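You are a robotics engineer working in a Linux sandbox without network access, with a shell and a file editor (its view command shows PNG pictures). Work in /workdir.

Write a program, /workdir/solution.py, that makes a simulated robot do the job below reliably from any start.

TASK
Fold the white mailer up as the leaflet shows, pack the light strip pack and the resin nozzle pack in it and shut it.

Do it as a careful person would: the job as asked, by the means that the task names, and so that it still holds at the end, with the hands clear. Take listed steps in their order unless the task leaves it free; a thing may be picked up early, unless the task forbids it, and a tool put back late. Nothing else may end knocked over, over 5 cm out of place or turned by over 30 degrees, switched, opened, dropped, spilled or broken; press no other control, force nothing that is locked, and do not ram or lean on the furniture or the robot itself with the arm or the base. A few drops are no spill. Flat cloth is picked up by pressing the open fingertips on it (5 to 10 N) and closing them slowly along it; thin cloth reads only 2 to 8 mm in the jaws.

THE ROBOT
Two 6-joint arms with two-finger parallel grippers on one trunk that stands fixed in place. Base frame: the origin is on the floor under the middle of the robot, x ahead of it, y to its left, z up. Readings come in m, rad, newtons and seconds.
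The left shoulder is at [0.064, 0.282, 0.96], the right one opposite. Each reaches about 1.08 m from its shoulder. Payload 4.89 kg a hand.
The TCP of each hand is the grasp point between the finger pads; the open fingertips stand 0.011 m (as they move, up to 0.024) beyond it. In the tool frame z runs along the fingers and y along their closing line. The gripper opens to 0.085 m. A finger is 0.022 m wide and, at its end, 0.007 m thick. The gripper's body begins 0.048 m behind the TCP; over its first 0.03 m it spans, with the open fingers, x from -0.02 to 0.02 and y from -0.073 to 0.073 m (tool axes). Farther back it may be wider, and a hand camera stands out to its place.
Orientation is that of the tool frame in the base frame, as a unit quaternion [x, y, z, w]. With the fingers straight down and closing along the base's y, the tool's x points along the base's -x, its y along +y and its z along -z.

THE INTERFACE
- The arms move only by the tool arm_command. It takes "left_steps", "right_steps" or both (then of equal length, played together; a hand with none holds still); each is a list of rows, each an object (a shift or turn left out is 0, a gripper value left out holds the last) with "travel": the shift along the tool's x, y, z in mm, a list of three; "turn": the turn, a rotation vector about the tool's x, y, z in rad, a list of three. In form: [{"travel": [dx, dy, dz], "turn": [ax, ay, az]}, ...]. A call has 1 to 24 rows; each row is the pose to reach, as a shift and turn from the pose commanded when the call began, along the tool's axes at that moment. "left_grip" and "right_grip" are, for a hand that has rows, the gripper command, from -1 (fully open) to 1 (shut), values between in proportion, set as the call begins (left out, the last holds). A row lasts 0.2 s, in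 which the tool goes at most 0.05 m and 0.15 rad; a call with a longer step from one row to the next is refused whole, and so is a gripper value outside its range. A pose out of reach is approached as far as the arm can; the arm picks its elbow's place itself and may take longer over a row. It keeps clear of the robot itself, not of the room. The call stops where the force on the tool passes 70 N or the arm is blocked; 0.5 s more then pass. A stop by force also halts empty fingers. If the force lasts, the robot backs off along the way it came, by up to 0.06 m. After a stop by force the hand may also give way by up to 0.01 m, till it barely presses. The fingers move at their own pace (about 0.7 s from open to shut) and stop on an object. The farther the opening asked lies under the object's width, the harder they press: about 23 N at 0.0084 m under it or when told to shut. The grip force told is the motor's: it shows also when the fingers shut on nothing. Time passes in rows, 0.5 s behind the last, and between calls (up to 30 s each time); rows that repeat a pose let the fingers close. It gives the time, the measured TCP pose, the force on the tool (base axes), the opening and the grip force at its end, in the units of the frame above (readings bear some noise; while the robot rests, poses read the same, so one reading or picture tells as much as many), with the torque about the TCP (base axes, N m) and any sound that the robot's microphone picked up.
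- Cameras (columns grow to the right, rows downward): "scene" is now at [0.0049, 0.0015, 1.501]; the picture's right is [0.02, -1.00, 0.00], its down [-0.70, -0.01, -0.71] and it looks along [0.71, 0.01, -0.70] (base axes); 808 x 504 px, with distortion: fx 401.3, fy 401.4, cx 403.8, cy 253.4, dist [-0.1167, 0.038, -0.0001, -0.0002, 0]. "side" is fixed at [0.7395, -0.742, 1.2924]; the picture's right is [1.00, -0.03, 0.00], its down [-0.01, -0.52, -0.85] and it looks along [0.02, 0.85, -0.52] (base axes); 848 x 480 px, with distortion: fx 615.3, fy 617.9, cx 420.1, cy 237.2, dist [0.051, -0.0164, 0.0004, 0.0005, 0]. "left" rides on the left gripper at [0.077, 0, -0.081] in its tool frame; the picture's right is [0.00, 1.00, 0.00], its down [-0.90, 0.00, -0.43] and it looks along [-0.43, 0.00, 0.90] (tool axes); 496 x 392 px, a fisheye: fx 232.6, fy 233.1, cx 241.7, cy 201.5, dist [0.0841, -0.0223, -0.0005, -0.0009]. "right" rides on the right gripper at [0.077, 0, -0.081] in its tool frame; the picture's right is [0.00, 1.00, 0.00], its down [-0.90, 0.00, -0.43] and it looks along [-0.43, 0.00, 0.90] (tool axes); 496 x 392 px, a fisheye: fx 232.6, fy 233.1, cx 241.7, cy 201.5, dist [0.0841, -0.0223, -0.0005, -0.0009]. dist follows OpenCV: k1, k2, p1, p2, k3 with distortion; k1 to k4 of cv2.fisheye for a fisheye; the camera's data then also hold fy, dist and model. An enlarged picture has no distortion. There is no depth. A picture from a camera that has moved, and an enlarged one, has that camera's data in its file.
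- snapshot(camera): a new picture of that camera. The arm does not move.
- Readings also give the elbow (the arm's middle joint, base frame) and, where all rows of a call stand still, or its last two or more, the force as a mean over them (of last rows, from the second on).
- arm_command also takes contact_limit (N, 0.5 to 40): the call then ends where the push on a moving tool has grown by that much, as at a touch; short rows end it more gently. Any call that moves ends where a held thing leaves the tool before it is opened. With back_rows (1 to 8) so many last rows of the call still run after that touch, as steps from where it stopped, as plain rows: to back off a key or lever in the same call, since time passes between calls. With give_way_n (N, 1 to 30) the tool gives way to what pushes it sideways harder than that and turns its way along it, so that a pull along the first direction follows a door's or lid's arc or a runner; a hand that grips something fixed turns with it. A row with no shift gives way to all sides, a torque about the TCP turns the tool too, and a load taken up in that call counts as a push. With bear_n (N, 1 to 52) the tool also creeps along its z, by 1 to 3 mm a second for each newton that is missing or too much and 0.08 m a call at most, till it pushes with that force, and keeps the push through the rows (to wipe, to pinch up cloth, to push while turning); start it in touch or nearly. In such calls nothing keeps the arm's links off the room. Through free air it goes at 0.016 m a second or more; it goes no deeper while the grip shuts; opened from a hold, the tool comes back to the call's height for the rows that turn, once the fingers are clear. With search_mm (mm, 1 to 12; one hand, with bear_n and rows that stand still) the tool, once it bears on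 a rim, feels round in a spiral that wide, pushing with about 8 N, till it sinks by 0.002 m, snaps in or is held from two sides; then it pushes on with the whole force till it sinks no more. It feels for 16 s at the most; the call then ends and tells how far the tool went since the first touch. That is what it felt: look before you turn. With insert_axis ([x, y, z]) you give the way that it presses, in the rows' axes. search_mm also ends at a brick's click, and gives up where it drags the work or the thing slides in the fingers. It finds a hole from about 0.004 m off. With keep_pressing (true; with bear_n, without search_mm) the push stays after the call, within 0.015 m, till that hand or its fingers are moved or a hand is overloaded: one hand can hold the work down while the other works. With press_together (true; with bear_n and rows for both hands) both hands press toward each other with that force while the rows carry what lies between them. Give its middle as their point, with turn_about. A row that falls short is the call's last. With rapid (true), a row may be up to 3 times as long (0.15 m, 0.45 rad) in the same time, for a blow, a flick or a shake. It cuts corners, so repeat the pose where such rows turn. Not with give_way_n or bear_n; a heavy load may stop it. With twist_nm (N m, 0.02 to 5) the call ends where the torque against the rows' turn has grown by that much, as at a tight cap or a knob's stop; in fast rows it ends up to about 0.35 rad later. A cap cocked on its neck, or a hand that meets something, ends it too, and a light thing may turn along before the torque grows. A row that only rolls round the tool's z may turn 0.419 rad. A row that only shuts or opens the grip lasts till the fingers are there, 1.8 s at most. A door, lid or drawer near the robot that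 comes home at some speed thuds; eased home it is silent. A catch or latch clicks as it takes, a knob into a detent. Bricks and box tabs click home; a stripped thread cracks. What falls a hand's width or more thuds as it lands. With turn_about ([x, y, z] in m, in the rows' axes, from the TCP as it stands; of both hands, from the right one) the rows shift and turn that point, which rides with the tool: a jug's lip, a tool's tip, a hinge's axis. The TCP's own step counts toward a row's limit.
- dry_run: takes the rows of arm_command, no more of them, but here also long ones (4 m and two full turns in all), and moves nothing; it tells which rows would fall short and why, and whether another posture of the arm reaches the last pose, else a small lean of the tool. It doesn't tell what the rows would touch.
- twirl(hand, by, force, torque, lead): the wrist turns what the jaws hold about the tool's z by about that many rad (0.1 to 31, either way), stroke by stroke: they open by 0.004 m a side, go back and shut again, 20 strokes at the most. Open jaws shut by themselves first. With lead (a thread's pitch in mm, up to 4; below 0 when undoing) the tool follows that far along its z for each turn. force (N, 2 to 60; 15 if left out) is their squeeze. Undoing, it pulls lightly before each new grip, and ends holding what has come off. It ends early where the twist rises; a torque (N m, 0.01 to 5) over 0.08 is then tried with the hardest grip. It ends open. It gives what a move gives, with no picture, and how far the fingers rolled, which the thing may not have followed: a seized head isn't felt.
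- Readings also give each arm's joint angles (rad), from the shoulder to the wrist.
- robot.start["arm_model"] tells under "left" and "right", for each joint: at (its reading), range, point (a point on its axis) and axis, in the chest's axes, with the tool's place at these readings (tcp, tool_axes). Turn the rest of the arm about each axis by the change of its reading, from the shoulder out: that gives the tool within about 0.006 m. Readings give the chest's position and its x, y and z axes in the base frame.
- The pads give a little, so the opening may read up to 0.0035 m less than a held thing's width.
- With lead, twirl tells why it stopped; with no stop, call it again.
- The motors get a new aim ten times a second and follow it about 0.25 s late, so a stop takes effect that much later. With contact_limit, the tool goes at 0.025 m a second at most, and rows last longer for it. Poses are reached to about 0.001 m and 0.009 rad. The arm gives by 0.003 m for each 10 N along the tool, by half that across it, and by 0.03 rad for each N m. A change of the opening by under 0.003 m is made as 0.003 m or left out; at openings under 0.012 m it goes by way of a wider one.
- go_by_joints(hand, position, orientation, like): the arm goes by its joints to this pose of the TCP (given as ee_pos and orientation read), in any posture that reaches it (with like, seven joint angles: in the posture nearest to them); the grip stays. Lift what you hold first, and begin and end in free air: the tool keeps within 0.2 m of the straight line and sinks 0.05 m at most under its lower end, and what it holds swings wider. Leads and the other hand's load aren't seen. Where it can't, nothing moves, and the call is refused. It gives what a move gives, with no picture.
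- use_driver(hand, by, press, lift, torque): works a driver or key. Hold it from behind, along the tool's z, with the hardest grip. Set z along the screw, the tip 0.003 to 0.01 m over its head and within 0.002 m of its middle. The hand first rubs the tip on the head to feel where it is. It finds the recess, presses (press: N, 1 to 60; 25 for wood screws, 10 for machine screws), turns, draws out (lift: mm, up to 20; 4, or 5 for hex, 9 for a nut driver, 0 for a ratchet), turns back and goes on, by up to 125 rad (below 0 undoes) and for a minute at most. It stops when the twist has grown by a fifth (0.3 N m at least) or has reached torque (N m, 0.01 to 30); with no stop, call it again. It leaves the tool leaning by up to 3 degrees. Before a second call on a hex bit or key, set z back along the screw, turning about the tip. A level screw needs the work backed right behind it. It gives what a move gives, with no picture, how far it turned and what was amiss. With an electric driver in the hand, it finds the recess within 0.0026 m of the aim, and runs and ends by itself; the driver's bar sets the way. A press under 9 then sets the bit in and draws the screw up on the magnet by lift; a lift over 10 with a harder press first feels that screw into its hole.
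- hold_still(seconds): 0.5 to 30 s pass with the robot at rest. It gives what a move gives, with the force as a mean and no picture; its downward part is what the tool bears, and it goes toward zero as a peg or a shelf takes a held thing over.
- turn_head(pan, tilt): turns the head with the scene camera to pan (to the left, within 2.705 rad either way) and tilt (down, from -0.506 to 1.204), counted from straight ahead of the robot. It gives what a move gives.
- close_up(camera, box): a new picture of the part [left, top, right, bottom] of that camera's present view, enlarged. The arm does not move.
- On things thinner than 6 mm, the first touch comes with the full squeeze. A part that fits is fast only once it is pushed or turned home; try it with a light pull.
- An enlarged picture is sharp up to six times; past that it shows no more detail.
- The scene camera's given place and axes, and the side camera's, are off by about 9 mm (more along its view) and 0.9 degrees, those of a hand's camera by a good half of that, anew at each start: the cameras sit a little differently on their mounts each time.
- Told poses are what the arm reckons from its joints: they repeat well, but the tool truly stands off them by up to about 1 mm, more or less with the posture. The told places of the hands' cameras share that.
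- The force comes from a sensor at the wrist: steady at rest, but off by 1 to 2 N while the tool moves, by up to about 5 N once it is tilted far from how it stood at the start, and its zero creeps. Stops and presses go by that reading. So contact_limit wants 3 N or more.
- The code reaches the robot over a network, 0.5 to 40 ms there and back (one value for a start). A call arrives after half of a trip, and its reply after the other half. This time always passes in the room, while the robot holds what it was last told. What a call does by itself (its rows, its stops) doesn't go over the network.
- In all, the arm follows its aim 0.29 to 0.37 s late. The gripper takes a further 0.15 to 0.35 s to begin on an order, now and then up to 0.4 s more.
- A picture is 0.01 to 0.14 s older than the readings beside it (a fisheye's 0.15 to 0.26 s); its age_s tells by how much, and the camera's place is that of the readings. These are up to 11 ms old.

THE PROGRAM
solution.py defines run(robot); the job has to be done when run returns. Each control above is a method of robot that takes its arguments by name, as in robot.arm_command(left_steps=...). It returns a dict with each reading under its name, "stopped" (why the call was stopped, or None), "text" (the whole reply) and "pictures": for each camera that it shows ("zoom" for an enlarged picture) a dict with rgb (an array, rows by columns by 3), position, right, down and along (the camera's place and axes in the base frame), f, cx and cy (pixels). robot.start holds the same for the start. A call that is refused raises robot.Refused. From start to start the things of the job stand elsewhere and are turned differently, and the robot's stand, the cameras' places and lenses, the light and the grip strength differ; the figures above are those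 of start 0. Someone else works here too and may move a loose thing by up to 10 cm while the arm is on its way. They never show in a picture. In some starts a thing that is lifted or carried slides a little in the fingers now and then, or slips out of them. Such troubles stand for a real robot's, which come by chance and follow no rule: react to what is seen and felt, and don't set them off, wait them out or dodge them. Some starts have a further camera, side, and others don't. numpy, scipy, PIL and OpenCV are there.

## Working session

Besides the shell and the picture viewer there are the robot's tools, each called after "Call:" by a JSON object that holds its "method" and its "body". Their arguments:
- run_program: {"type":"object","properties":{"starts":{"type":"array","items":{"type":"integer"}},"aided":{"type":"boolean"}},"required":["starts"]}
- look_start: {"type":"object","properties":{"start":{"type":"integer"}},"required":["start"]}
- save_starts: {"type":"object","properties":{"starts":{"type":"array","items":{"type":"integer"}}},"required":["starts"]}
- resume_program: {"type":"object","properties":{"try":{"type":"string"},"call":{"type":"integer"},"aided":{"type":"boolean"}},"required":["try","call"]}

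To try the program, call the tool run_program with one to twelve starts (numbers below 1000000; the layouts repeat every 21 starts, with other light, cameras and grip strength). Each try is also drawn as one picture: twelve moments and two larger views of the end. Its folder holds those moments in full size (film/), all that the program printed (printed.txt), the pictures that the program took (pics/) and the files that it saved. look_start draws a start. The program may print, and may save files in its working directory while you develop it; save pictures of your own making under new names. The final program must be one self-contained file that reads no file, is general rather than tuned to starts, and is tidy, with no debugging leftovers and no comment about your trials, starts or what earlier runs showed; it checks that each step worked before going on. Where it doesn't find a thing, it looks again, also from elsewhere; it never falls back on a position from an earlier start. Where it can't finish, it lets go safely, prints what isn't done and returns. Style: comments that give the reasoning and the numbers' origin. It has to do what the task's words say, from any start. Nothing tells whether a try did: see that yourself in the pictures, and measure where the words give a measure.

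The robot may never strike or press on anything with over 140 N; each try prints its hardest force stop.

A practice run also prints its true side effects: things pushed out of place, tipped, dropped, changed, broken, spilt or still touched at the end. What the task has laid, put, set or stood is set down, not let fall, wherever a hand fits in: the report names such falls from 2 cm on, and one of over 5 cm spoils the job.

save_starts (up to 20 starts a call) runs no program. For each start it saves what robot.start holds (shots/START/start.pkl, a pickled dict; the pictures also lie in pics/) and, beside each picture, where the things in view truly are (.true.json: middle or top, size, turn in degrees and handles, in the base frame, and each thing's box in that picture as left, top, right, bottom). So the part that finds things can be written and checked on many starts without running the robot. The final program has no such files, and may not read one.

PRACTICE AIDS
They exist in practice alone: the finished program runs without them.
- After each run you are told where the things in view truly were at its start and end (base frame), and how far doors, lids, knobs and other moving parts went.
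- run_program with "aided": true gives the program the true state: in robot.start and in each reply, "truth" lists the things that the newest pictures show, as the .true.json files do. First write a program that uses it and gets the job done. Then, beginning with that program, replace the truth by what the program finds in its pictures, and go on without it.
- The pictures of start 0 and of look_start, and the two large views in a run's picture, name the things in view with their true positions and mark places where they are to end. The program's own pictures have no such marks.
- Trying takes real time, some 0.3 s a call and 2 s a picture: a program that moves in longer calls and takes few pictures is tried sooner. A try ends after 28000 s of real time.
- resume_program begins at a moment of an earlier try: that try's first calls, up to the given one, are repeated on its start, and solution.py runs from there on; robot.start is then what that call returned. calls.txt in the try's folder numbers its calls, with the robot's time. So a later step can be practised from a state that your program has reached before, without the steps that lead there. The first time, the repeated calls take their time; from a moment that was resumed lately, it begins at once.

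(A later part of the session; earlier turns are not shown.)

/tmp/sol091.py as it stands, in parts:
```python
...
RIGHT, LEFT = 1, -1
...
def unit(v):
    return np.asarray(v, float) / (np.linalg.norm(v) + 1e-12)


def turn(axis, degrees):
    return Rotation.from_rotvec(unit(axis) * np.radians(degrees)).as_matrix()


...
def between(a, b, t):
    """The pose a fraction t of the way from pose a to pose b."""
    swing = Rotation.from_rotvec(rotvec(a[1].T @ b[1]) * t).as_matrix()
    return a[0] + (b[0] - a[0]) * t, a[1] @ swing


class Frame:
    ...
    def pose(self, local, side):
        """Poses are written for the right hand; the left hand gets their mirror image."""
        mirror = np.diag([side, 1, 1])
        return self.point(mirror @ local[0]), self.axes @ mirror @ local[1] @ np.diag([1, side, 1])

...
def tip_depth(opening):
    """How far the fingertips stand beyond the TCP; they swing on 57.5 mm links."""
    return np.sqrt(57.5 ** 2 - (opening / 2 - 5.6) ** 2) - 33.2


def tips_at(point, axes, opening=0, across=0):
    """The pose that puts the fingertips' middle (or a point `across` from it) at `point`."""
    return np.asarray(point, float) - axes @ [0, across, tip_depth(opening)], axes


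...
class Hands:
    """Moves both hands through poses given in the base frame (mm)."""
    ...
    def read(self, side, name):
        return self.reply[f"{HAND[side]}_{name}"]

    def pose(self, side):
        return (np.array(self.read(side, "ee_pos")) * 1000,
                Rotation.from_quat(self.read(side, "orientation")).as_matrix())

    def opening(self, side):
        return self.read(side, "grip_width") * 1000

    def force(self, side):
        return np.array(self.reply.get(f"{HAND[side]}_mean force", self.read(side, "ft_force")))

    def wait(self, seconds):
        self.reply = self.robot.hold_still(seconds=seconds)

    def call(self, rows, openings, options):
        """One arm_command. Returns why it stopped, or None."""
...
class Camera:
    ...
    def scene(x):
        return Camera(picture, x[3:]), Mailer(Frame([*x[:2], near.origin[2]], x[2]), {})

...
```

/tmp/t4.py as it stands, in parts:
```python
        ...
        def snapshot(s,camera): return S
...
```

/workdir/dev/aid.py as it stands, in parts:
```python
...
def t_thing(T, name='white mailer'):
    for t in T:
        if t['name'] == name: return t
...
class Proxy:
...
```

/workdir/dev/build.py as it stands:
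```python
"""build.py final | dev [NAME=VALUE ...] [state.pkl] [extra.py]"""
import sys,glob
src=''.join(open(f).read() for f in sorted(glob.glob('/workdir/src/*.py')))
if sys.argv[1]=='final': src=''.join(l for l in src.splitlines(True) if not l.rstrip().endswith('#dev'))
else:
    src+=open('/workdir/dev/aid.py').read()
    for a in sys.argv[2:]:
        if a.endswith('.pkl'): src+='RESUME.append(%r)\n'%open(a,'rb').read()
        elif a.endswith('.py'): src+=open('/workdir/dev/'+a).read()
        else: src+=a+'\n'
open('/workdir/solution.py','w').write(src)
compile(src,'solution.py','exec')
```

View /tmp/s.png

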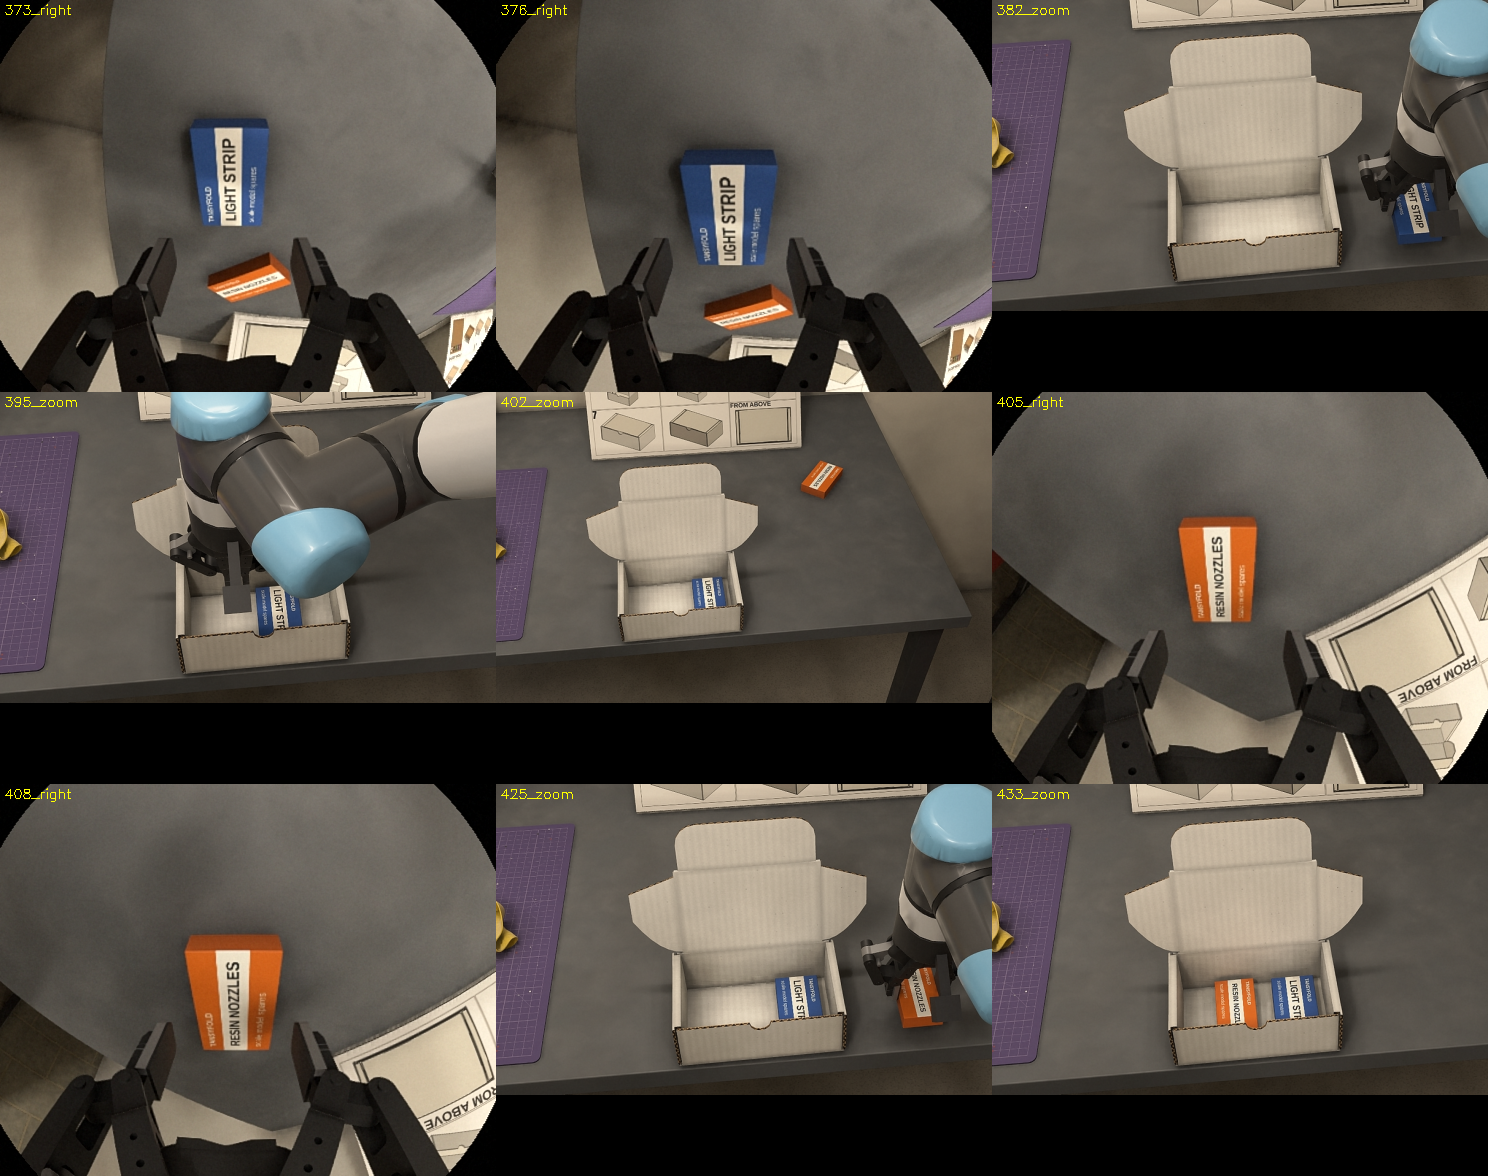

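```bash
cd /workdir && cat > dev/xg1.py <<'EOF'

def run(robot):
    H = Hands(robot); side = RIGHT
    def go(opening, still):
        why = H.call({side: [H.aim[side]] * (still + 1)}, {side: opening}, {})
        print(opening, 'w %.2f g %.2f' % (H.opening(side), H.read(side, 'grip_force')), H.force(side).round(1), why, re.findall('heard.*', H.reply['text']))
    print(H.pose(side)[0], H.opening(side))
    for o in ASK:
        go(o, 6)
        H.wait(1); print('   later w %.2f g %.2f' % (H.opening(side), H.read(side, 'grip_force')))
        go(52, 4)
        if H.opening(side) < 51: go(52, 4)
EOF
python3 dev/build.py dev "ASK=[46,45,44,43]" xg1.py
```

```text
(no output)
```

Call:
{"method": "resume_program", "body": {"try": "091_start309", "call": 362}}

```text
start 309: the program crashed; ended at 800 s after 1 calls; force stops 0; side effects: ml nozzles is still touched; picture: runs/092_start309/film.png
truly, at the start (base frame, m): white mailer middle [0.712, -0.062, 0.731], turned -89.0 degrees; light strip pack middle [0.804, -0.348, 0.738], turned -162.0 degrees; white mailer inside top [0.716, -0.062, 0.733], turned -89.0 degrees; resin nozzle pack middle [0.934, -0.288, 0.738], turned 143.0 degrees; white mailer left front ear middle [0.628, 0.045, 0.731], turned to -0.0 degrees (shut 90.0, open 0.0); white mailer left wall top middle [0.709, 0.089, 0.731], turned to 0.0 degrees (shut 90.0, open 0.0); white mailer left inner wall middle [0.708, 0.121, 0.731], turned to 0.0 degrees (shut 90.0, open 0.0); white mailer left outer wall middle [0.71, 0.056, 0.731], turned to -0.0 degrees (shut 90.0, open 0.0); white mailer front wall middle [0.629, -0.064, 0.731], turned to 0.0 degrees (shut 90.0, open 0.0); white mailer left back ear middle [0.792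, 0.049, 0.731], turned to 0.0 degrees (shut 90.0, open 0.0); white mailer right inner wall middle [0.717, -0.245, 0.731], turned to 0.0 degrees (shut 90.0, open 0.0); white mailer right wall top middle [0.716, -0.213, 0.731], turned to 0.0 degrees (shut 90.0, open 0.0); white mailer right front ear middle [0.633, -0.172, 0.731], turned to -0.0 degrees (shut 90.0, open 0.0); white mailer back wall middle [0.796, -0.06, 0.731], turned to -0.0 degrees (shut 90.0, open 0.0); white mailer right outer wall middle [0.715, -0.18, 0.731], turned to -0.0 degrees (shut 90.0, open 0.0); white mailer left lid wing middle [0.876, 0.041, 0.731], turned to 0.0 degrees (shut 90.0, open 0.0)
truly, at the end (base frame, m): white mailer middle [0.651, -0.003, 0.731], turned -89.0 degrees; light strip pack middle [0.652, -0.049, 0.741], turned -179.0 degrees; white mailer inside top [0.655, -0.003, 0.733], turned -89.0 degrees; resin nozzle pack middle [0.934, -0.289, 0.738], turned 143.0 degrees; white mailer right lid wing middle [0.716, -0.101, 0.843], turned to 0.1 degrees (shut 90.0, open 0.0); leaflet middle [1.144, -0.06, 0.863], turned -90.0 degrees; blue polish bottle middle [0.67, 0.675, 0.767], turned -90.0 degrees; white mailer right back ear middle [0.682, -0.088, 0.76], turned to 89.5 degrees (shut 90.0, open 0.0); white mailer right outer wall middle [0.652, -0.091, 0.761], turned to 89.5 degrees (shut 90.0, open 0.0); white mailer right wall top middle [0.652, -0.088, 0.791], turned to 83.6 degrees (shut 90.0, open 0.0); white mailer right inner wall middle [0.652, -0.084, 0.762], turned to 95.7 degrees (shut 90.0, open 0.0); white mailer back wall middle [0.705, -0.002, 0.761], turned to 89.3 degrees (shut 90.0, open 0.0); white mailer lid middle [0.715, -0.002, 0.842],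 turned to -9.7 degrees (shut 90.0, open 0.0); white mailer right front ear middle [0.621, -0.088, 0.76], turned to 89.5 degrees (shut 90.0, open 0.0); white mailer tuck flap middle [0.729, -0.002, 0.919], turned to 0.0 degrees (shut 90.0, open 0.0); duster middle [0.836, 0.415, 0.746], its own corners [[0.791, 0.52, 0.733], [0.886, 0.459, 0.733], [0.779, 0.321, 0.733], [0.861, 0.412, 0.747]], 27% lying open
truly, parts that move: white mailer left front ear turns from 90 (shut) to 0 (open) degrees: -0 at the start, -20.2 to 146.4 on the way, 89.5 at the end; white mailer left wall top turns from 90 (shut) to 0 (open) degrees: 0 at the start, -0.2 to 89.8 on the way, 88.6 at the end; white mailer left inner wall turns from 90 (shut) to 0 (open) degrees: 0 at the start, 0 to 112.2 on the way, 90.7 at the end; white mailer left outer wall turns from 90 (shut) to 0 (open) degrees: -0 at the start, -0 to 91.4 on the way, 89.5 at the end; white mailer front wall turns from 90 (shut) to 0 (open) degrees: 0 at the start, 0 to 143.6 on the way, 89.3 at the end; white mailer left back ear turns from 90 (shut) to 0 (open) degrees: 0 at the start, -14.3 to 146.3 on the way, 89.5 at the end; white mailer right inner wall turns from 90 (shut) to 0 (open) degrees: 0 at the start, 0 to 105 on the way, 95.7 at the end; white mailer right wall top turns from 90 (shut) to 0 (open) degrees: 0 at the start, -0.1 to 99.6 on the way, 83.6 at the end
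[ 931.6 -287.6  759.7] 66.3
Traceback (most recent call last):
  File "solution.py", line 2108, in run
    go(o, 6)
    ~~^^^^^^
  File "solution.py", line 2104, in go
    why = H.call({side: [H.aim[side]] * (still + 1)}, {side: opening}, {})
  File "solution.py", line 2089, in _logged_call
    f.write('#%d t=%.1f %s n=%d %s %s e=%s F=%s | %s\n' % (self.robot.n, self.reply['time_s'], list(rows), len(next(iter(rows.values()))), openings, {k: v for k, v in options.items() if k != 'insert_axis'},
            ~~~~~~~~~~~~~~~~~~~~~~~~~~~~~~~~~~~~~~~~~~~~^~~~~~~~~~~~~~~~~~~~~~~~~~~~~~~~~~~~~~~~~~~~~~~~~~~~~~~~~~~~~~~~~~~~~~~~~~~~~~~~~~~~~~~~~~~~~~~~~~~~~~~~~~~~~~~~~~~~~~~~~~~~~~~~~~~~~~~~~~~~~~~~~~~~~~
TypeError: %d format: a real number is required, not function
```

```bash
cd /workdir && sed -i 's/H = Hands(robot); side/H = Hands(Proxy(robot)); side/' dev/xg1.py && python3 dev/build.py dev "ASK=[46,45,44,43]" xg1.py
```

```text
(no output)
```

Call:
{"method": "resume_program", "body": {"try": "091_start309", "call": 362}}

```text
start 309: the program ran to its end; ended at 821 s after 12 calls; force stops 0; side effects: ml nozzles broken; picture: runs/093_start309/film.png
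truly, at the start (base frame, m): white mailer middle [0.712, -0.062, 0.731], turned -89.0 degrees; light strip pack middle [0.804, -0.348, 0.738], turned -162.0 degrees; white mailer inside top [0.716, -0.062, 0.733], turned -89.0 degrees; resin nozzle pack middle [0.934, -0.288, 0.738], turned 143.0 degrees; white mailer left front ear middle [0.628, 0.045, 0.731], turned to -0.0 degrees (shut 90.0, open 0.0); white mailer left wall top middle [0.709, 0.089, 0.731], turned to 0.0 degrees (shut 90.0, open 0.0); white mailer left inner wall middle [0.708, 0.121, 0.731], turned to 0.0 degrees (shut 90.0, open 0.0); white mailer left outer wall middle [0.71, 0.056, 0.731], turned to -0.0 degrees (shut 90.0, open 0.0); white mailer front wall middle [0.629, -0.064, 0.731], turned to 0.0 degrees (shut 90.0, open 0.0); white mailer left back ear middle [0.792, 0.049, 0.731], turned to 0.0 degrees (shut 90.0, open 0.0); white mailer right inner wall middle [0.717, -0.245, 0.731], turned to 0.0 degrees (shut 90.0, open 0.0); white mailer right wall top middle [0.716, -0.213, 0.731], turned to 0.0 degrees (shut 90.0, open 0.0); white mailer right front ear middle [0.633, -0.172, 0.731], turned to -0.0 degrees (shut 90.0, open 0.0); white mailer back wall middle [0.796, -0.06, 0.731], turned to -0.0 degrees (shut 90.0, open 0.0); white mailer right outer wall middle [0.715, -0.18, 0.731], turned to -0.0 degrees (shut 90.0, open 0.0); white mailer left lid wing middle [0.876, 0.041, 0.731], turned to 0.0 degrees (shut 90.0, open 0.0)
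truly, at the end (base frame, m): white mailer middle [0.651, -0.003, 0.731], turned -89.0 degrees; light strip pack middle [0.652, -0.049, 0.741], turned -179.0 degrees; white mailer inside top [0.655, -0.003, 0.733], turned -89.0 degrees; resin nozzle pack middle [0.933, -0.289, 0.738], turned 143.0 degrees; white mailer right lid wing middle [0.716, -0.101, 0.843], turned to 0.1 degrees (shut 90.0, open 0.0); leaflet middle [1.144, -0.06, 0.863], turned -90.0 degrees; blue polish bottle middle [0.67, 0.675, 0.767], turned -90.0 degrees; white mailer right back ear middle [0.682, -0.088, 0.76], turned to 89.5 degrees (shut 90.0, open 0.0); white mailer right outer wall middle [0.652, -0.091, 0.761], turned to 89.5 degrees (shut 90.0, open 0.0); white mailer right wall top middle [0.652, -0.088, 0.791], turned to 83.6 degrees (shut 90.0, open 0.0); white mailer right inner wall middle [0.652, -0.084, 0.762], turned to 95.7 degrees (shut 90.0, open 0.0); white mailer back wall middle [0.705, -0.002, 0.761], turned to 89.3 degrees (shut 90.0, open 0.0); white mailer lid middle [0.715, -0.002, 0.842], turned to -9.7 degrees (shut 90.0, open 0.0); white mailer tuck flap middle [0.729, -0.002, 0.919], turned to 0.0 degrees (shut 90.0, open 0.0); duster middle [0.836, 0.415, 0.746], its own corners [[0.791, 0.52, 0.733], [0.886, 0.459, 0.733], [0.779, 0.321, 0.733], [0.861, 0.412, 0.747]], 27% lying open; white mailer front wall middle [0.596, -0.004, 0.761], turned to 89.3 degrees (shut 90.0, open 0.0)
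truly, parts that move: white mailer left front ear turns from 90 (shut) to 0 (open) degrees: -0 at the start, -0 to -0 on the way, -0 at the end; white mailer left wall top turns from 90 (shut) to 0 (open) degrees: 0 at the start, 0 to 0 on the way, 0 at the end; white mailer left inner wall turns from 90 (shut) to 0 (open) degrees: 0 at the start, 0 to 0 on the way, 0 at the end; white mailer left outer wall turns from 90 (shut) to 0 (open) degrees: -0 at the start, -0 to -0 on the way, -0 at the end; white mailer front wall turns from 90 (shut) to 0 (open) degrees: 0 at the start, 0 to 89.3 on the way, 89.3 at the end; white mailer left back ear turns from 90 (shut) to 0 (open) degrees: 0 at the start, 0 to 0 on the way, 0 at the end; white mailer right inner wall turns from 90 (shut) to 0 (open) degrees: 0 at the start, 0 to 95.7 on the way, 95.7 at the end; white mailer right wall top turns from 90 (shut) to 0 (open) degrees: 0 at the start, 0 to 83.6 on the way, 83.6 at the end
[ 931.6 -287.6  759.7] 66.3
46 w 46.00 g 0.10 [-1.4  1.3  0.9] stopped in row 7 (right hand): the held thing left the tool; the commanded pose is now the measured one []
   later w 46.00 g 0.20
52 w 52.10 g 0.00 [-1.3  1.3  0.9] None []
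45 w 45.60 g 2.30 [-1.4  1.3  0.9] None []
   later w 45.60 g 1.60
52 w 52.40 g 0.10 [-1.4  1.3  0.8] None []
44 w 54.00 g 0.40 [-1.4  1.3  1. ] stopped in row 7 (right hand): the held thing left the tool; the commanded pose is now the measured one ['heard: crack']
   later w 44.10 g 1.20
52 w 52.10 g 0.10 [-1.4  1.2  0.8] None []
43 w 44.10 g 2.60 [-1.4  1.2  0.9] None []
   later w 44.10 g 2.20
52 w 51.70 g 0.00 [-1.4  1.2  0.8] None []
```

```bash
cd /workdir && cat > dev/xg2.py <<'EOF'

def run(robot):
    H = Hands(Proxy(robot)); side = RIGHT
    p0, R0 = H.aim[side]
    tip = p0 + R0 @ [0, 0, tip_depth(48)]
    along = unit(R0[:, 0] * [1, 1, 0]); acr = R0[:, 1]
    print(R0.round(3).tolist(), tip)
    def go(pose, opening, still):
        why = H.call({side: [pose] * (still + 1)}, {side: opening}, {})
        H.aim[side] = pose
        return 'w%.1f g%.1f%s%s' % (H.opening(side), H.read(side, 'grip_force'), ' LEFT' if why else '', ' CRACK' if 'crack' in H.reply['text'] else '')
    for name, dz, da, lean, yaw, roll in VARS:
        R = turn(Z, yaw) @ turn(along, roll) @ turn(acr, lean) @ R0
        pose = tips_at(tip + dz * Z + da * along, R, 48)
        go(pose, 54, 3)
        out = [go(pose, 46, 6)]; H.wait(0.6); out.append('w%.1f g%.1f' % (H.opening(side), H.read(side, 'grip_force')))
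        go(pose, 54, 4)
        if H.opening(side) < 52: go(pose, 54, 4)
        print(name, out)
EOF
python3 dev/build.py dev "O=('orig',0,0,0,0,0)" "VARS=[O,O,('dz-3',-3,0,0,0,0),O,('da8',0,8,0,0,0),O,('da-8',0,-8,0,0,0),O,('lean3',0,0,3,0,0),O,('lean-3',0,0,-3,0,0),O,('roll1',0,0,0,0,1),O,('roll-1',0,0,0,0,-1),O,('yaw2',0,0,0,2,0),O,('yaw-2',0,0,0,-2,0),O,('dz-5',-5,0,0,0,0),('dz2',2,0,0,0,0),O]" xg2.py; grep -l "grip 46.4" runs/0*/full.log
```

```text
runs/069_start109/full.log
```

Call:
{"method": "resume_program", "body": {"try": "091_start309", "call": 362}}

```text
start 309: the program ran to its end; ended at 960 s after 92 calls; force stops 0; side effects: none; picture: runs/094_start309/film.png
truly, at the start (base frame, m): white mailer middle [0.712, -0.062, 0.731], turned -89.0 degrees; light strip pack middle [0.804, -0.348, 0.738], turned -162.0 degrees; white mailer inside top [0.716, -0.062, 0.733], turned -89.0 degrees; resin nozzle pack middle [0.934, -0.288, 0.738], turned 143.0 degrees; white mailer left front ear middle [0.628, 0.045, 0.731], turned to -0.0 degrees (shut 90.0, open 0.0); white mailer left wall top middle [0.709, 0.089, 0.731], turned to 0.0 degrees (shut 90.0, open 0.0); white mailer left inner wall middle [0.708, 0.121, 0.731], turned to 0.0 degrees (shut 90.0, open 0.0); white mailer left outer wall middle [0.71, 0.056, 0.731], turned to -0.0 degrees (shut 90.0, open 0.0); white mailer front wall middle [0.629, -0.064, 0.731], turned to 0.0 degrees (shut 90.0, open 0.0); white mailer left back ear middle [0.792, 0.049, 0.731], turned to 0.0 degrees (shut 90.0, open 0.0); white mailer right inner wall middle [0.717, -0.245, 0.731], turned to 0.0 degrees (shut 90.0, open 0.0); white mailer right wall top middle [0.716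, -0.213, 0.731], turned to 0.0 degrees (shut 90.0, open 0.0); white mailer right front ear middle [0.633, -0.172, 0.731], turned to -0.0 degrees (shut 90.0, open 0.0); white mailer back wall middle [0.796, -0.06, 0.731], turned to -0.0 degrees (shut 90.0, open 0.0); white mailer right outer wall middle [0.715, -0.18, 0.731], turned to -0.0 degrees (shut 90.0, open 0.0); white mailer left lid wing middle [0.876, 0.041, 0.731], turned to 0.0 degrees (shut 90.0, open 0.0)
truly, at the end (base frame, m): white mailer middle [0.651, -0.003, 0.731], turned -89.0 degrees; light strip pack middle [0.652, -0.049, 0.741], turned -179.0 degrees; white mailer inside top [0.655, -0.003, 0.733], turned -89.0 degrees; resin nozzle pack middle [0.934, -0.289, 0.738], turned 143.0 degrees; white mailer right lid wing middle [0.716, -0.101, 0.843], turned to 0.1 degrees (shut 90.0, open 0.0); leaflet middle [1.144, -0.06, 0.863], turned -90.0 degrees; blue polish bottle middle [0.67, 0.675, 0.767], turned -90.0 degrees; white mailer right back ear middle [0.682, -0.088, 0.76], turned to 89.5 degrees (shut 90.0, open 0.0); white mailer right outer wall middle [0.652, -0.091, 0.761], turned to 89.5 degrees (shut 90.0, open 0.0); white mailer right wall top middle [0.652, -0.088, 0.791], turned to 83.6 degrees (shut 90.0, open 0.0); white mailer right inner wall middle [0.652, -0.084, 0.762], turned to 95.7 degrees (shut 90.0, open 0.0); white mailer back wall middle [0.705, -0.002, 0.761], turned to 89.3 degrees (shut 90.0, open 0.0); white mailer lid middle [0.715, -0.002, 0.842], turned to -9.7 degrees (shut 90.0, open 0.0); white mailer tuck flap middle [0.729, -0.002, 0.919], turned to 0.0 degrees (shut 90.0, open 0.0); duster middle [0.836, 0.415, 0.746], its own corners [[0.791, 0.52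, 0.733], [0.886, 0.459, 0.733], [0.779, 0.321, 0.733], [0.861, 0.412, 0.747]], 27% lying open; white mailer front wall middle [0.596, -0.004, 0.761], turned to 89.3 degrees (shut 90.0, open 0.0)
truly, parts that move: white mailer left front ear turns from 90 (shut) to 0 (open) degrees: -0 at the start, -0 to -0 on the way, -0 at the end; white mailer left wall top turns from 90 (shut) to 0 (open) degrees: 0 at the start, 0 to 0 on the way, 0 at the end; white mailer left inner wall turns from 90 (shut) to 0 (open) degrees: 0 at the start, 0 to 0 on the way, 0 at the end; white mailer left outer wall turns from 90 (shut) to 0 (open) degrees: -0 at the start, -0 to -0 on the way, -0 at the end; white mailer front wall turns from 90 (shut) to 0 (open) degrees: 0 at the start, 0 to 89.3 on the way, 89.3 at the end; white mailer left back ear turns from 90 (shut) to 0 (open) degrees: 0 at the start, 0 to 0 on the way, 0 at the end; white mailer right inner wall turns from 90 (shut) to 0 (open) degrees: 0 at the start, 0 to 95.7 on the way, 95.7 at the end; white mailer right wall top turns from 90 (shut) to 0 (open) degrees: 0 at the start, 0 to 83.6 on the way, 83.6 at the end
[[-0.771, 0.602, 0.207], [0.582, 0.798, -0.155], [-0.259, 0.001, -0.966]] [ 936.  -290.9  739.1]
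orig ['w46.0 g0.2 LEFT', 'w46.0 g0.0']
orig ['w46.0 g0.0', 'w46.0 g0.1']
dz-3 ['w46.0 g0.0', 'w46.0 g0.0']
orig ['w46.0 g0.0', 'w46.0 g0.0']
da8 ['w46.0 g0.0', 'w46.0 g0.0']
orig ['w46.0 g0.1', 'w46.0 g0.1']
da-8 ['w46.0 g0.0', 'w46.0 g0.0']
orig ['w46.0 g0.0', 'w46.0 g0.1']
lean3 ['w46.0 g0.0', 'w46.0 g0.1']
orig ['w46.0 g0.0', 'w46.0 g0.0']
lean-3 ['w46.0 g0.0', 'w46.0 g0.1']
orig ['w46.0 g0.0', 'w46.0 g0.1']
roll1 ['w46.0 g0.1', 'w46.0 g0.1']
orig ['w46.0 g0.0', 'w46.0 g0.1']
roll-1 ['w46.0 g0.1', 'w46.0 g0.2']
orig ['w46.0 g0.1', 'w46.0 g0.0']
yaw2 ['w46.7 g1.5', 'w46.7 g0.9']
orig ['w46.4 g0.0', 'w46.4 g0.0']
yaw-2 ['w46.7 g0.7', 'w46.7 g0.7']
orig ['w46.0 g0.7', 'w46.0 g1.1']
dz-5 ['w46.0 g0.4', 'w46.0 g0.1']
dz2 ['w46.0 g0.0', 'w46.0 g0.0']
orig ['w46.0 g0.0', 'w46.0 g0.0']
```

```bash
cd /workdir && python3 dev/build.py dev "ASK=[54,49,48,47.5,47,46.5,46,46]" xg1.py; python3 - <<'EOF'
import json,glob,collections
c=collections.Counter()
for f in glob.glob('/workdir/shots/*/pics/*scene.true.json'):
    T=json.load(open(f)); T=T if isinstance(T,list) else T.get('things',T)
    for t in T:
        if 'pack' in t['name']: c[t['name'],tuple(t['size'])]+=1
print(c)
EOF
grep -n -B6 -A8 "grip 46.4" runs/069_start109/full.log | cut -c1-200
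```

```text
Counter({('light strip pack', (0.084, 0.048, 0.017)): 40, ('resin nozzle pack', (0.084, 0.048, 0.017)): 40})
94-  share resin nozzle pack 0.0
95-  share light strip pack 0.102
96-  look #330 0.79 moved [0 0] -0.0 | box [ 0 -1  0] -0 t0  | 
97-  resin nozzle pack #339 true [324. 268.   7.] 54 t0 ['0.5 [322.  269.8] 53']
98-  resin nozzle pack #342 true [324. 268.   7.] 54 t0 ['0.5 [322.4 269.9] 54']
99-  resin nozzle pack #345 true [324. 268.   7.] 54 t0 ['0.4 [322.3 269.8] 54']
100:  grip 46.4 0.2: #350 t=700 [320 271   9] F [ 1 -1  1] w46 box [ 1 -1  0] -0 t0 
101-  grip 45.4 0.9: #354 t=705 [320 271   9] F [ 1 -1  0] w45 box [ 1 -1  0] -0 t0 
102-  grip 45.1 3.0: #358 t=711 [320 271   8] F [1 0 0] w45 box [ 1 -1  0] -0 t0 
103-  grip 44.8 6.7: #361 t=716 [320 271   8] F [1 0 0] w45 box [ 1 -1  0] -0 t0 
104-  resin nozzle pack #365 true [175. -12.  33.] 1 t0 ['0.9 [175.   -9.5] 0']
105-  look #366 0.90 moved [1 0] 0.1 | box [ 1 -1  0] -0 t0 front=89 | 
106-  resin nozzle pack #373 true [-20.   1.  10.] -0 t0 ['9.7 [-25.4 -14.7] 89']
107-  look #375 0.91 moved [0 0] -0.0 | box [ 0 -2  0] -0 t0  | 
108-  share resin nozzle pack 0.106
```

Call:
{"method": "resume_program", "body": {"try": "091_start309", "call": 362}}

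```text
start 309: the program ran to its end; ended at 844 s after 24 calls; force stops 0; side effects: none; picture: runs/095_start309/film.png
truly, at the start (base frame, m): white mailer middle [0.712, -0.062, 0.731], turned -89.0 degrees; light strip pack middle [0.804, -0.348, 0.738], turned -162.0 degrees; white mailer inside top [0.716, -0.062, 0.733], turned -89.0 degrees; resin nozzle pack middle [0.934, -0.288, 0.738], turned 143.0 degrees; white mailer left front ear middle [0.628, 0.045, 0.731], turned to -0.0 degrees (shut 90.0, open 0.0); white mailer left wall top middle [0.709, 0.089, 0.731], turned to 0.0 degrees (shut 90.0, open 0.0); white mailer left inner wall middle [0.708, 0.121, 0.731], turned to 0.0 degrees (shut 90.0, open 0.0); white mailer left outer wall middle [0.71, 0.056, 0.731], turned to -0.0 degrees (shut 90.0, open 0.0); white mailer front wall middle [0.629, -0.064, 0.731], turned to 0.0 degrees (shut 90.0, open 0.0); white mailer left back ear middle [0.792, 0.049, 0.731], turned to 0.0 degrees (shut 90.0, open 0.0); white mailer right inner wall middle [0.717, -0.245, 0.731], turned to 0.0 degrees (shut 90.0, open 0.0); white mailer right wall top middle [0.716, -0.213, 0.731], turned to 0.0 degrees (shut 90.0, open 0.0); white mailer right front ear middle [0.633, -0.172, 0.731], turned to -0.0 degrees (shut 90.0, open 0.0); white mailer back wall middle [0.796, -0.06, 0.731], turned to -0.0 degrees (shut 90.0, open 0.0); white mailer right outer wall middle [0.715, -0.18, 0.731], turned to -0.0 degrees (shut 90.0, open 0.0); white mailer left lid wing middle [0.876, 0.041, 0.731], turned to 0.0 degrees (shut 90.0, open 0.0)
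truly, at the end (base frame, m): white mailer middle [0.651, -0.003, 0.731], turned -89.0 degrees; light strip pack middle [0.652, -0.049, 0.741], turned -179.0 degrees; white mailer inside top [0.655, -0.003, 0.733], turned -89.0 degrees; resin nozzle pack middle [0.934, -0.289, 0.738], turned 143.0 degrees; white mailer right lid wing middle [0.716, -0.101, 0.843], turned to 0.1 degrees (shut 90.0, open 0.0); leaflet middle [1.144, -0.06, 0.863], turned -90.0 degrees; blue polish bottle middle [0.67, 0.675, 0.767], turned -90.0 degrees; white mailer right back ear middle [0.682, -0.088, 0.76], turned to 89.5 degrees (shut 90.0, open 0.0); white mailer right outer wall middle [0.652, -0.091, 0.761], turned to 89.5 degrees (shut 90.0, open 0.0); white mailer right wall top middle [0.652, -0.088, 0.791], turned to 83.6 degrees (shut 90.0, open 0.0); white mailer right inner wall middle [0.652, -0.084, 0.762], turned to 95.7 degrees (shut 90.0, open 0.0); white mailer back wall middle [0.705, -0.002, 0.761], turned to 89.3 degrees (shut 90.0, open 0.0); white mailer lid middle [0.715, -0.002, 0.842], turned to -9.7 degrees (shut 90.0, open 0.0); white mailer tuck flap middle [0.729, -0.002, 0.919], turned to 0.0 degrees (shut 90.0, open 0.0); duster middle [0.836, 0.415, 0.746], its own corners [[0.791, 0.52, 0.733], [0.886, 0.459, 0.733], [0.779, 0.321, 0.733], [0.861, 0.412, 0.747]], 27% lying open; white mailer front wall middle [0.596, -0.004, 0.761], turned to 89.3 degrees (shut 90.0, open 0.0)
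truly, parts that move: white mailer left front ear turns from 90 (shut) to 0 (open) degrees: -0 at the start, -0 to -0 on the way, -0 at the end; white mailer left wall top turns from 90 (shut) to 0 (open) degrees: 0 at the start, 0 to 0 on the way, 0 at the end; white mailer left inner wall turns from 90 (shut) to 0 (open) degrees: 0 at the start, 0 to 0 on the way, 0 at the end; white mailer left outer wall turns from 90 (shut) to 0 (open) degrees: -0 at the start, -0 to -0 on the way, -0 at the end; white mailer front wall turns from 90 (shut) to 0 (open) degrees: 0 at the start, 0 to 89.3 on the way, 89.3 at the end; white mailer left back ear turns from 90 (shut) to 0 (open) degrees: 0 at the start, 0 to 0 on the way, 0 at the end; white mailer right inner wall turns from 90 (shut) to 0 (open) degrees: 0 at the start, 0 to 95.7 on the way, 95.7 at the end; white mailer right wall top turns from 90 (shut) to 0 (open) degrees: 0 at the start, 0 to 83.6 on the way, 83.6 at the end
[ 931.6 -287.6  759.7] 66.3
54 w 54.30 g 0.10 [-1.3  1.1  0.6] None []
   later w 54.30 g 0.20
52 w 51.70 g 0.00 [-1.3  1.1  0.5] None []
49 w 48.50 g 0.00 [-1.3  1.1  0.5] None []
   later w 48.50 g 0.10
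52 w 52.40 g 0.10 [-1.4  1.1  0.5] None []
48 w 48.50 g 0.00 [-1.4  1.1  0.4] None []
   later w 48.50 g 0.10
52 w 52.40 g 0.10 [-1.3  1.1  0.5] None []
47.5 w 48.10 g 1.20 [-1.3  1.   0.6] None []
   later w 48.10 g 1.00
52 w 51.70 g 0.00 [-1.4  1.   0.5] None []
47 w 48.10 g 2.40 [-1.4  1.   0.5] None []
   later w 48.10 g 2.70
52 w 52.40 g 0.20 [-1.4  1.1  0.5] None []
46.5 w 47.70 g 3.80 [-1.4  1.1  0.6] None []
   later w 47.70 g 3.50
52 w 52.40 g 0.20 [-1.4  1.1  0.5] None []
46 w 46.70 g 1.40 [-1.5  1.   0.8] stopped in row 7 (right hand): the held thing left the tool; the commanded pose is now the measured one []
   later w 46.70 g 1.60
52 w 51.70 g 0.00 [-1.8  1.1  0.5] None []
46 w 46.70 g 2.80 [-1.8  1.2  0.5] None []
   later w 46.70 g 2.80
52 w 52.40 g 0.00 [-1.8  1.2  0.5] None []
```

```bash
cd /workdir && cat > dev/xg3.py <<'EOF'

def run(robot):
    P = Proxy(robot); H = Hands(P); side = RIGHT
    p0, R0 = H.aim[side]
    def go(dz, opening, still):
        pose = (p0 + dz * Z, R0)
        rows = [between(H.aim[side], pose, t) for t in ((0.33, 0.66, 1) if abs(H.aim[side][0][2] - pose[0][2]) > 3 else (1,))]
        why = H.call({side: rows + [pose] * still}, {} if opening is None else {side: opening}, {})
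        H.aim[side] = pose
        return 'w%.1f g%.1f%s%s' % (H.opening(side), H.read(side, 'grip_force'), ' LEFT' if why else '', ' CRACK' if 'crack' in H.reply['text'] else '')
    def truth():
        P.snapshot(camera='right'); t = t_thing(P.T, 'resin nozzle pack')
        return t and {k: v for k, v in t.items() if k not in ('name', 'box')}
    print(truth())
    for o, lift in ASK:
        go(0, 52, 4)
        out = [go(0, o, 6)]
        if lift:
            out.append(go(24, None, 4)); t = truth(); out.append(t and (t['centre'], t['tilt'])); out.append(go(0, None, 2))
        go(0, 52, 4)
        if H.opening(side) < 51: go(0, 52, 4)
        print(o, out)
    go(0, 66, 4)
    print(truth())
EOF
python3 dev/build.py dev "ASK=[(47.5,1),(47.2,1),(47,1),(47,1),(47,0),(47,0),(46.5,1),(46.5,0),(46.5,0),(46,0),(46,0),(46,0)]" xg3.py
```

```text
(no output)
```

Call:
{"method": "resume_program", "body": {"try": "091_start309", "call": 362, "aided": true}}

```text
start 309: the program ran to its end; ended at 892 s after 54 calls; force stops 0; side effects: none; picture: runs/096_start309/film.png
truly, at the start (base frame, m): white mailer middle [0.712, -0.062, 0.731], turned -89.0 degrees; light strip pack middle [0.804, -0.348, 0.738], turned -162.0 degrees; white mailer inside top [0.716, -0.062, 0.733], turned -89.0 degrees; resin nozzle pack middle [0.934, -0.288, 0.738], turned 143.0 degrees; white mailer left front ear middle [0.628, 0.045, 0.731], turned to -0.0 degrees (shut 90.0, open 0.0); white mailer left wall top middle [0.709, 0.089, 0.731], turned to 0.0 degrees (shut 90.0, open 0.0); white mailer left inner wall middle [0.708, 0.121, 0.731], turned to 0.0 degrees (shut 90.0, open 0.0); white mailer left outer wall middle [0.71, 0.056, 0.731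], turned to -0.0 degrees (shut 90.0, open 0.0); white mailer front wall middle [0.629, -0.064, 0.731], turned to 0.0 degrees (shut 90.0, open 0.0); white mailer left back ear middle [0.792, 0.049, 0.731], turned to 0.0 degrees (shut 90.0, open 0.0); white mailer right inner wall middle [0.717, -0.245, 0.731], turned to 0.0 degrees (shut 90.0, open 0.0); white mailer right wall top middle [0.716, -0.213, 0.731], turned to 0.0 degrees (shut 90.0, open 0.0); white mailer right front ear middle [0.633, -0.172, 0.731], turned to -0.0 degrees (shut 90.0, open 0.0); white mailer back wall middle [0.796, -0.06, 0.731], turned to -0.0 degrees (shut 90.0, open 0.0); white mailer right outer wall middle [0.715, -0.18, 0.731], turned to -0.0 degrees (shut 90.0, open 0.0); white mailer left lid wing middle [0.876, 0.041, 0.731], turned to 0.0 degrees (shut 90.0, open 0.0)
truly, at the end (base frame, m): white mailer middle [0.651, -0.003, 0.731], turned -89.0 degrees; light strip pack middle [0.652, -0.049, 0.741], turned -179.0 degrees; white mailer inside top [0.655, -0.003, 0.733], turned -89.0 degrees; resin nozzle pack middle [0.934, -0.289, 0.738], turned 143.0 degrees; white mailer right lid wing middle [0.716, -0.101, 0.843], turned to 0.1 degrees (shut 90.0, open 0.0); leaflet middle [1.144, -0.06, 0.863], turned -90.0 degrees; blue polish bottle middle [0.67, 0.675, 0.767], turned -90.0 degrees; white mailer right back ear middle [0.682, -0.088, 0.76], turned to 89.5 degrees (shut 90.0, open 0.0); white mailer right outer wall middle [0.652, -0.091, 0.761], turned to 89.5 degrees (shut 90.0, open 0.0); white mailer right wall top middle [0.652, -0.088, 0.791], turned to 83.6 degrees (shut 90.0, open 0.0); white mailer right inner wall middle [0.652, -0.084, 0.762], turned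 to 95.7 degrees (shut 90.0, open 0.0); white mailer back wall middle [0.705, -0.002, 0.761], turned to 89.3 degrees (shut 90.0, open 0.0); white mailer lid middle [0.715, -0.002, 0.842], turned to -9.7 degrees (shut 90.0, open 0.0); white mailer tuck flap middle [0.729, -0.002, 0.919], turned to 0.0 degrees (shut 90.0, open 0.0); duster middle [0.836, 0.415, 0.746], its own corners [[0.791, 0.52, 0.733], [0.886, 0.459, 0.733], [0.779, 0.321, 0.733], [0.861, 0.412, 0.747]], 27% lying open; white mailer front wall middle [0.596, -0.004, 0.761], turned to 89.3 degrees (shut 90.0, open 0.0)
truly, parts that move: white mailer left front ear turns from 90 (shut) to 0 (open) degrees: -0 at the start, -0 to -0 on the way, -0 at the end; white mailer left wall top turns from 90 (shut) to 0 (open) degrees: 0 at the start, 0 to 0 on the way, 0 at the end; white mailer left inner wall turns from 90 (shut) to 0 (open) degrees: 0 at the start, 0 to 0 on the way, 0 at the end; white mailer left outer wall turns from 90 (shut) to 0 (open) degrees: -0 at the start, -0 to -0 on the way, -0 at the end; white mailer front wall turns from 90 (shut) to 0 (open) degrees: 0 at the start, 0 to 89.3 on the way, 89.3 at the end; white mailer left back ear turns from 90 (shut) to 0 (open) degrees: 0 at the start, 0 to 0 on the way, 0 at the end; white mailer right inner wall turns from 90 (shut) to 0 (open) degrees: 0 at the start, 0 to 95.7 on the way, 95.7 at the end; white mailer right wall top turns from 90 (shut) to 0 (open) degrees: 0 at the start, 0 to 83.6 on the way, 83.6 at the end
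{'centre': [0.934, -0.288, 0.738], 'size': [0.084, 0.048, 0.017], 'yaw': 143.0, 'tilt': 0, 'foot_top_z': [0.73, 0.747]}
47.5 ['w48.1 g1.2', 'w48.1 g1.2', ([0.934, -0.289, 0.762], 0), 'w48.1 g1.5']
47.2 ['w48.1 g0.8', 'w48.1 g0.1', ([0.934, -0.289, 0.762], 0), 'w48.1 g0.5']
47 ['w47.7 g2.8', 'w47.7 g2.5', ([0.933, -0.289, 0.762], 0), 'w47.7 g2.1']
47 ['w48.1 g1.3', 'w48.1 g0.5', ([0.934, -0.289, 0.762], 0), 'w48.1 g1.2']
47 ['w47.7 g2.7']
47 ['w48.1 g0.5']
46.5 ['w46.0 g0.1 LEFT', 'w46.4 g0.0', ([0.934, -0.289, 0.738], 0), 'w46.4 g0.0']
46.5 ['w46.4 g0.0']
46.5 ['w46.4 g0.1']
46 ['w46.4 g0.0']
46 ['w46.4 g0.0']
46 ['w46.4 g0.1']
{'centre': [0.934, -0.289, 0.738], 'size': [0.084, 0.048, 0.017], 'yaw': 143.0, 'tilt': 0, 'foot_top_z': [0.73, 0.747]}
```

```bash
cd /workdir && cat > dev/xg4.py <<'EOF'

def run(robot):
    P = Proxy(robot); H = Hands(P); side = RIGHT
    p0, R0 = H.aim[side]
    def go(d, opening, still, n=3, **opt):
        pose = (p0 + d, R0)
        rows = [between(H.aim[side], pose, (k + 1) / n) for k in range(n if np.linalg.norm(H.aim[side][0] - pose[0]) > 1 else 0)] or [pose]
        why = H.call({side: rows + [pose] * still}, {} if opening is None else {side: opening}, opt)
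        H.aim[side] = pose
        return 'w%.1f g%.1f F%.1f%s%s' % (H.opening(side), H.read(side, 'grip_force'), H.force(side)[2], ' LEFT' if why else '', ' CRACK' if 'crack' in H.reply['text'] else '')
    def truth():
        P.snapshot(camera='right'); t = t_thing(P.T, 'resin nozzle pack')
        return t and (t['centre'], t['tilt'], t['yaw'])
    for o in ASK:
        go(0 * Z, 52, 4)
        out = [go(0 * Z, o, 6), go(20 * Z, None, 4)]
        for k in range(2):
            go(20 * Z - 60 * V, None, 0, n=2); go(20 * Z, None, 0, n=2)
        out += [truth(), go(0 * Z, None, 3), go(-2 * Z, None, 0), go(-4.5 * Z, None, 0), go(-4.5 * Z, None, 3)]
        go(-4.5 * Z, 52, 4)
        if H.opening(side) < 51: go(-4.5 * Z, 52, 4)
        print(o, out)
EOF
python3 dev/build.py dev "ASK=[48,47.8,47.6,47.6,47.4,47.4,47.2,47.2,47,47]" xg4.py; grep -h -B8 "TROUBLE.*left the tool" runs/0{59,69,75,77,80,85}*/full.log | grep -E "grip|TROUBLE" | cut -c1-150
```

```text
  grip 47.5 2.4: #29 t=34 [122 307   9] F [1 0 0] w48 box [ 0  0 -2] -0 t0 
  grip 47.5 5.6: #32 t=39 [122 307   9] F [1 0 0] w48 box [ 0  0 -2] -0 t0 
TROUBLE a hand was stopped (stopped in row 4 (right hand): the held thing left the tool; the commanded pose is now the measured one) ['lay_out:1159', 
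  grip 47.5 4.5: #327 t=630 [289 247   8] F [ 0 -1  0] w48 box [1 1 0] 0 t0 
TROUBLE a hand was stopped (stopped in row 4 (right hand): the held thing left the tool; the commanded pose is now the measured one) ['pack_in:1435', 
```

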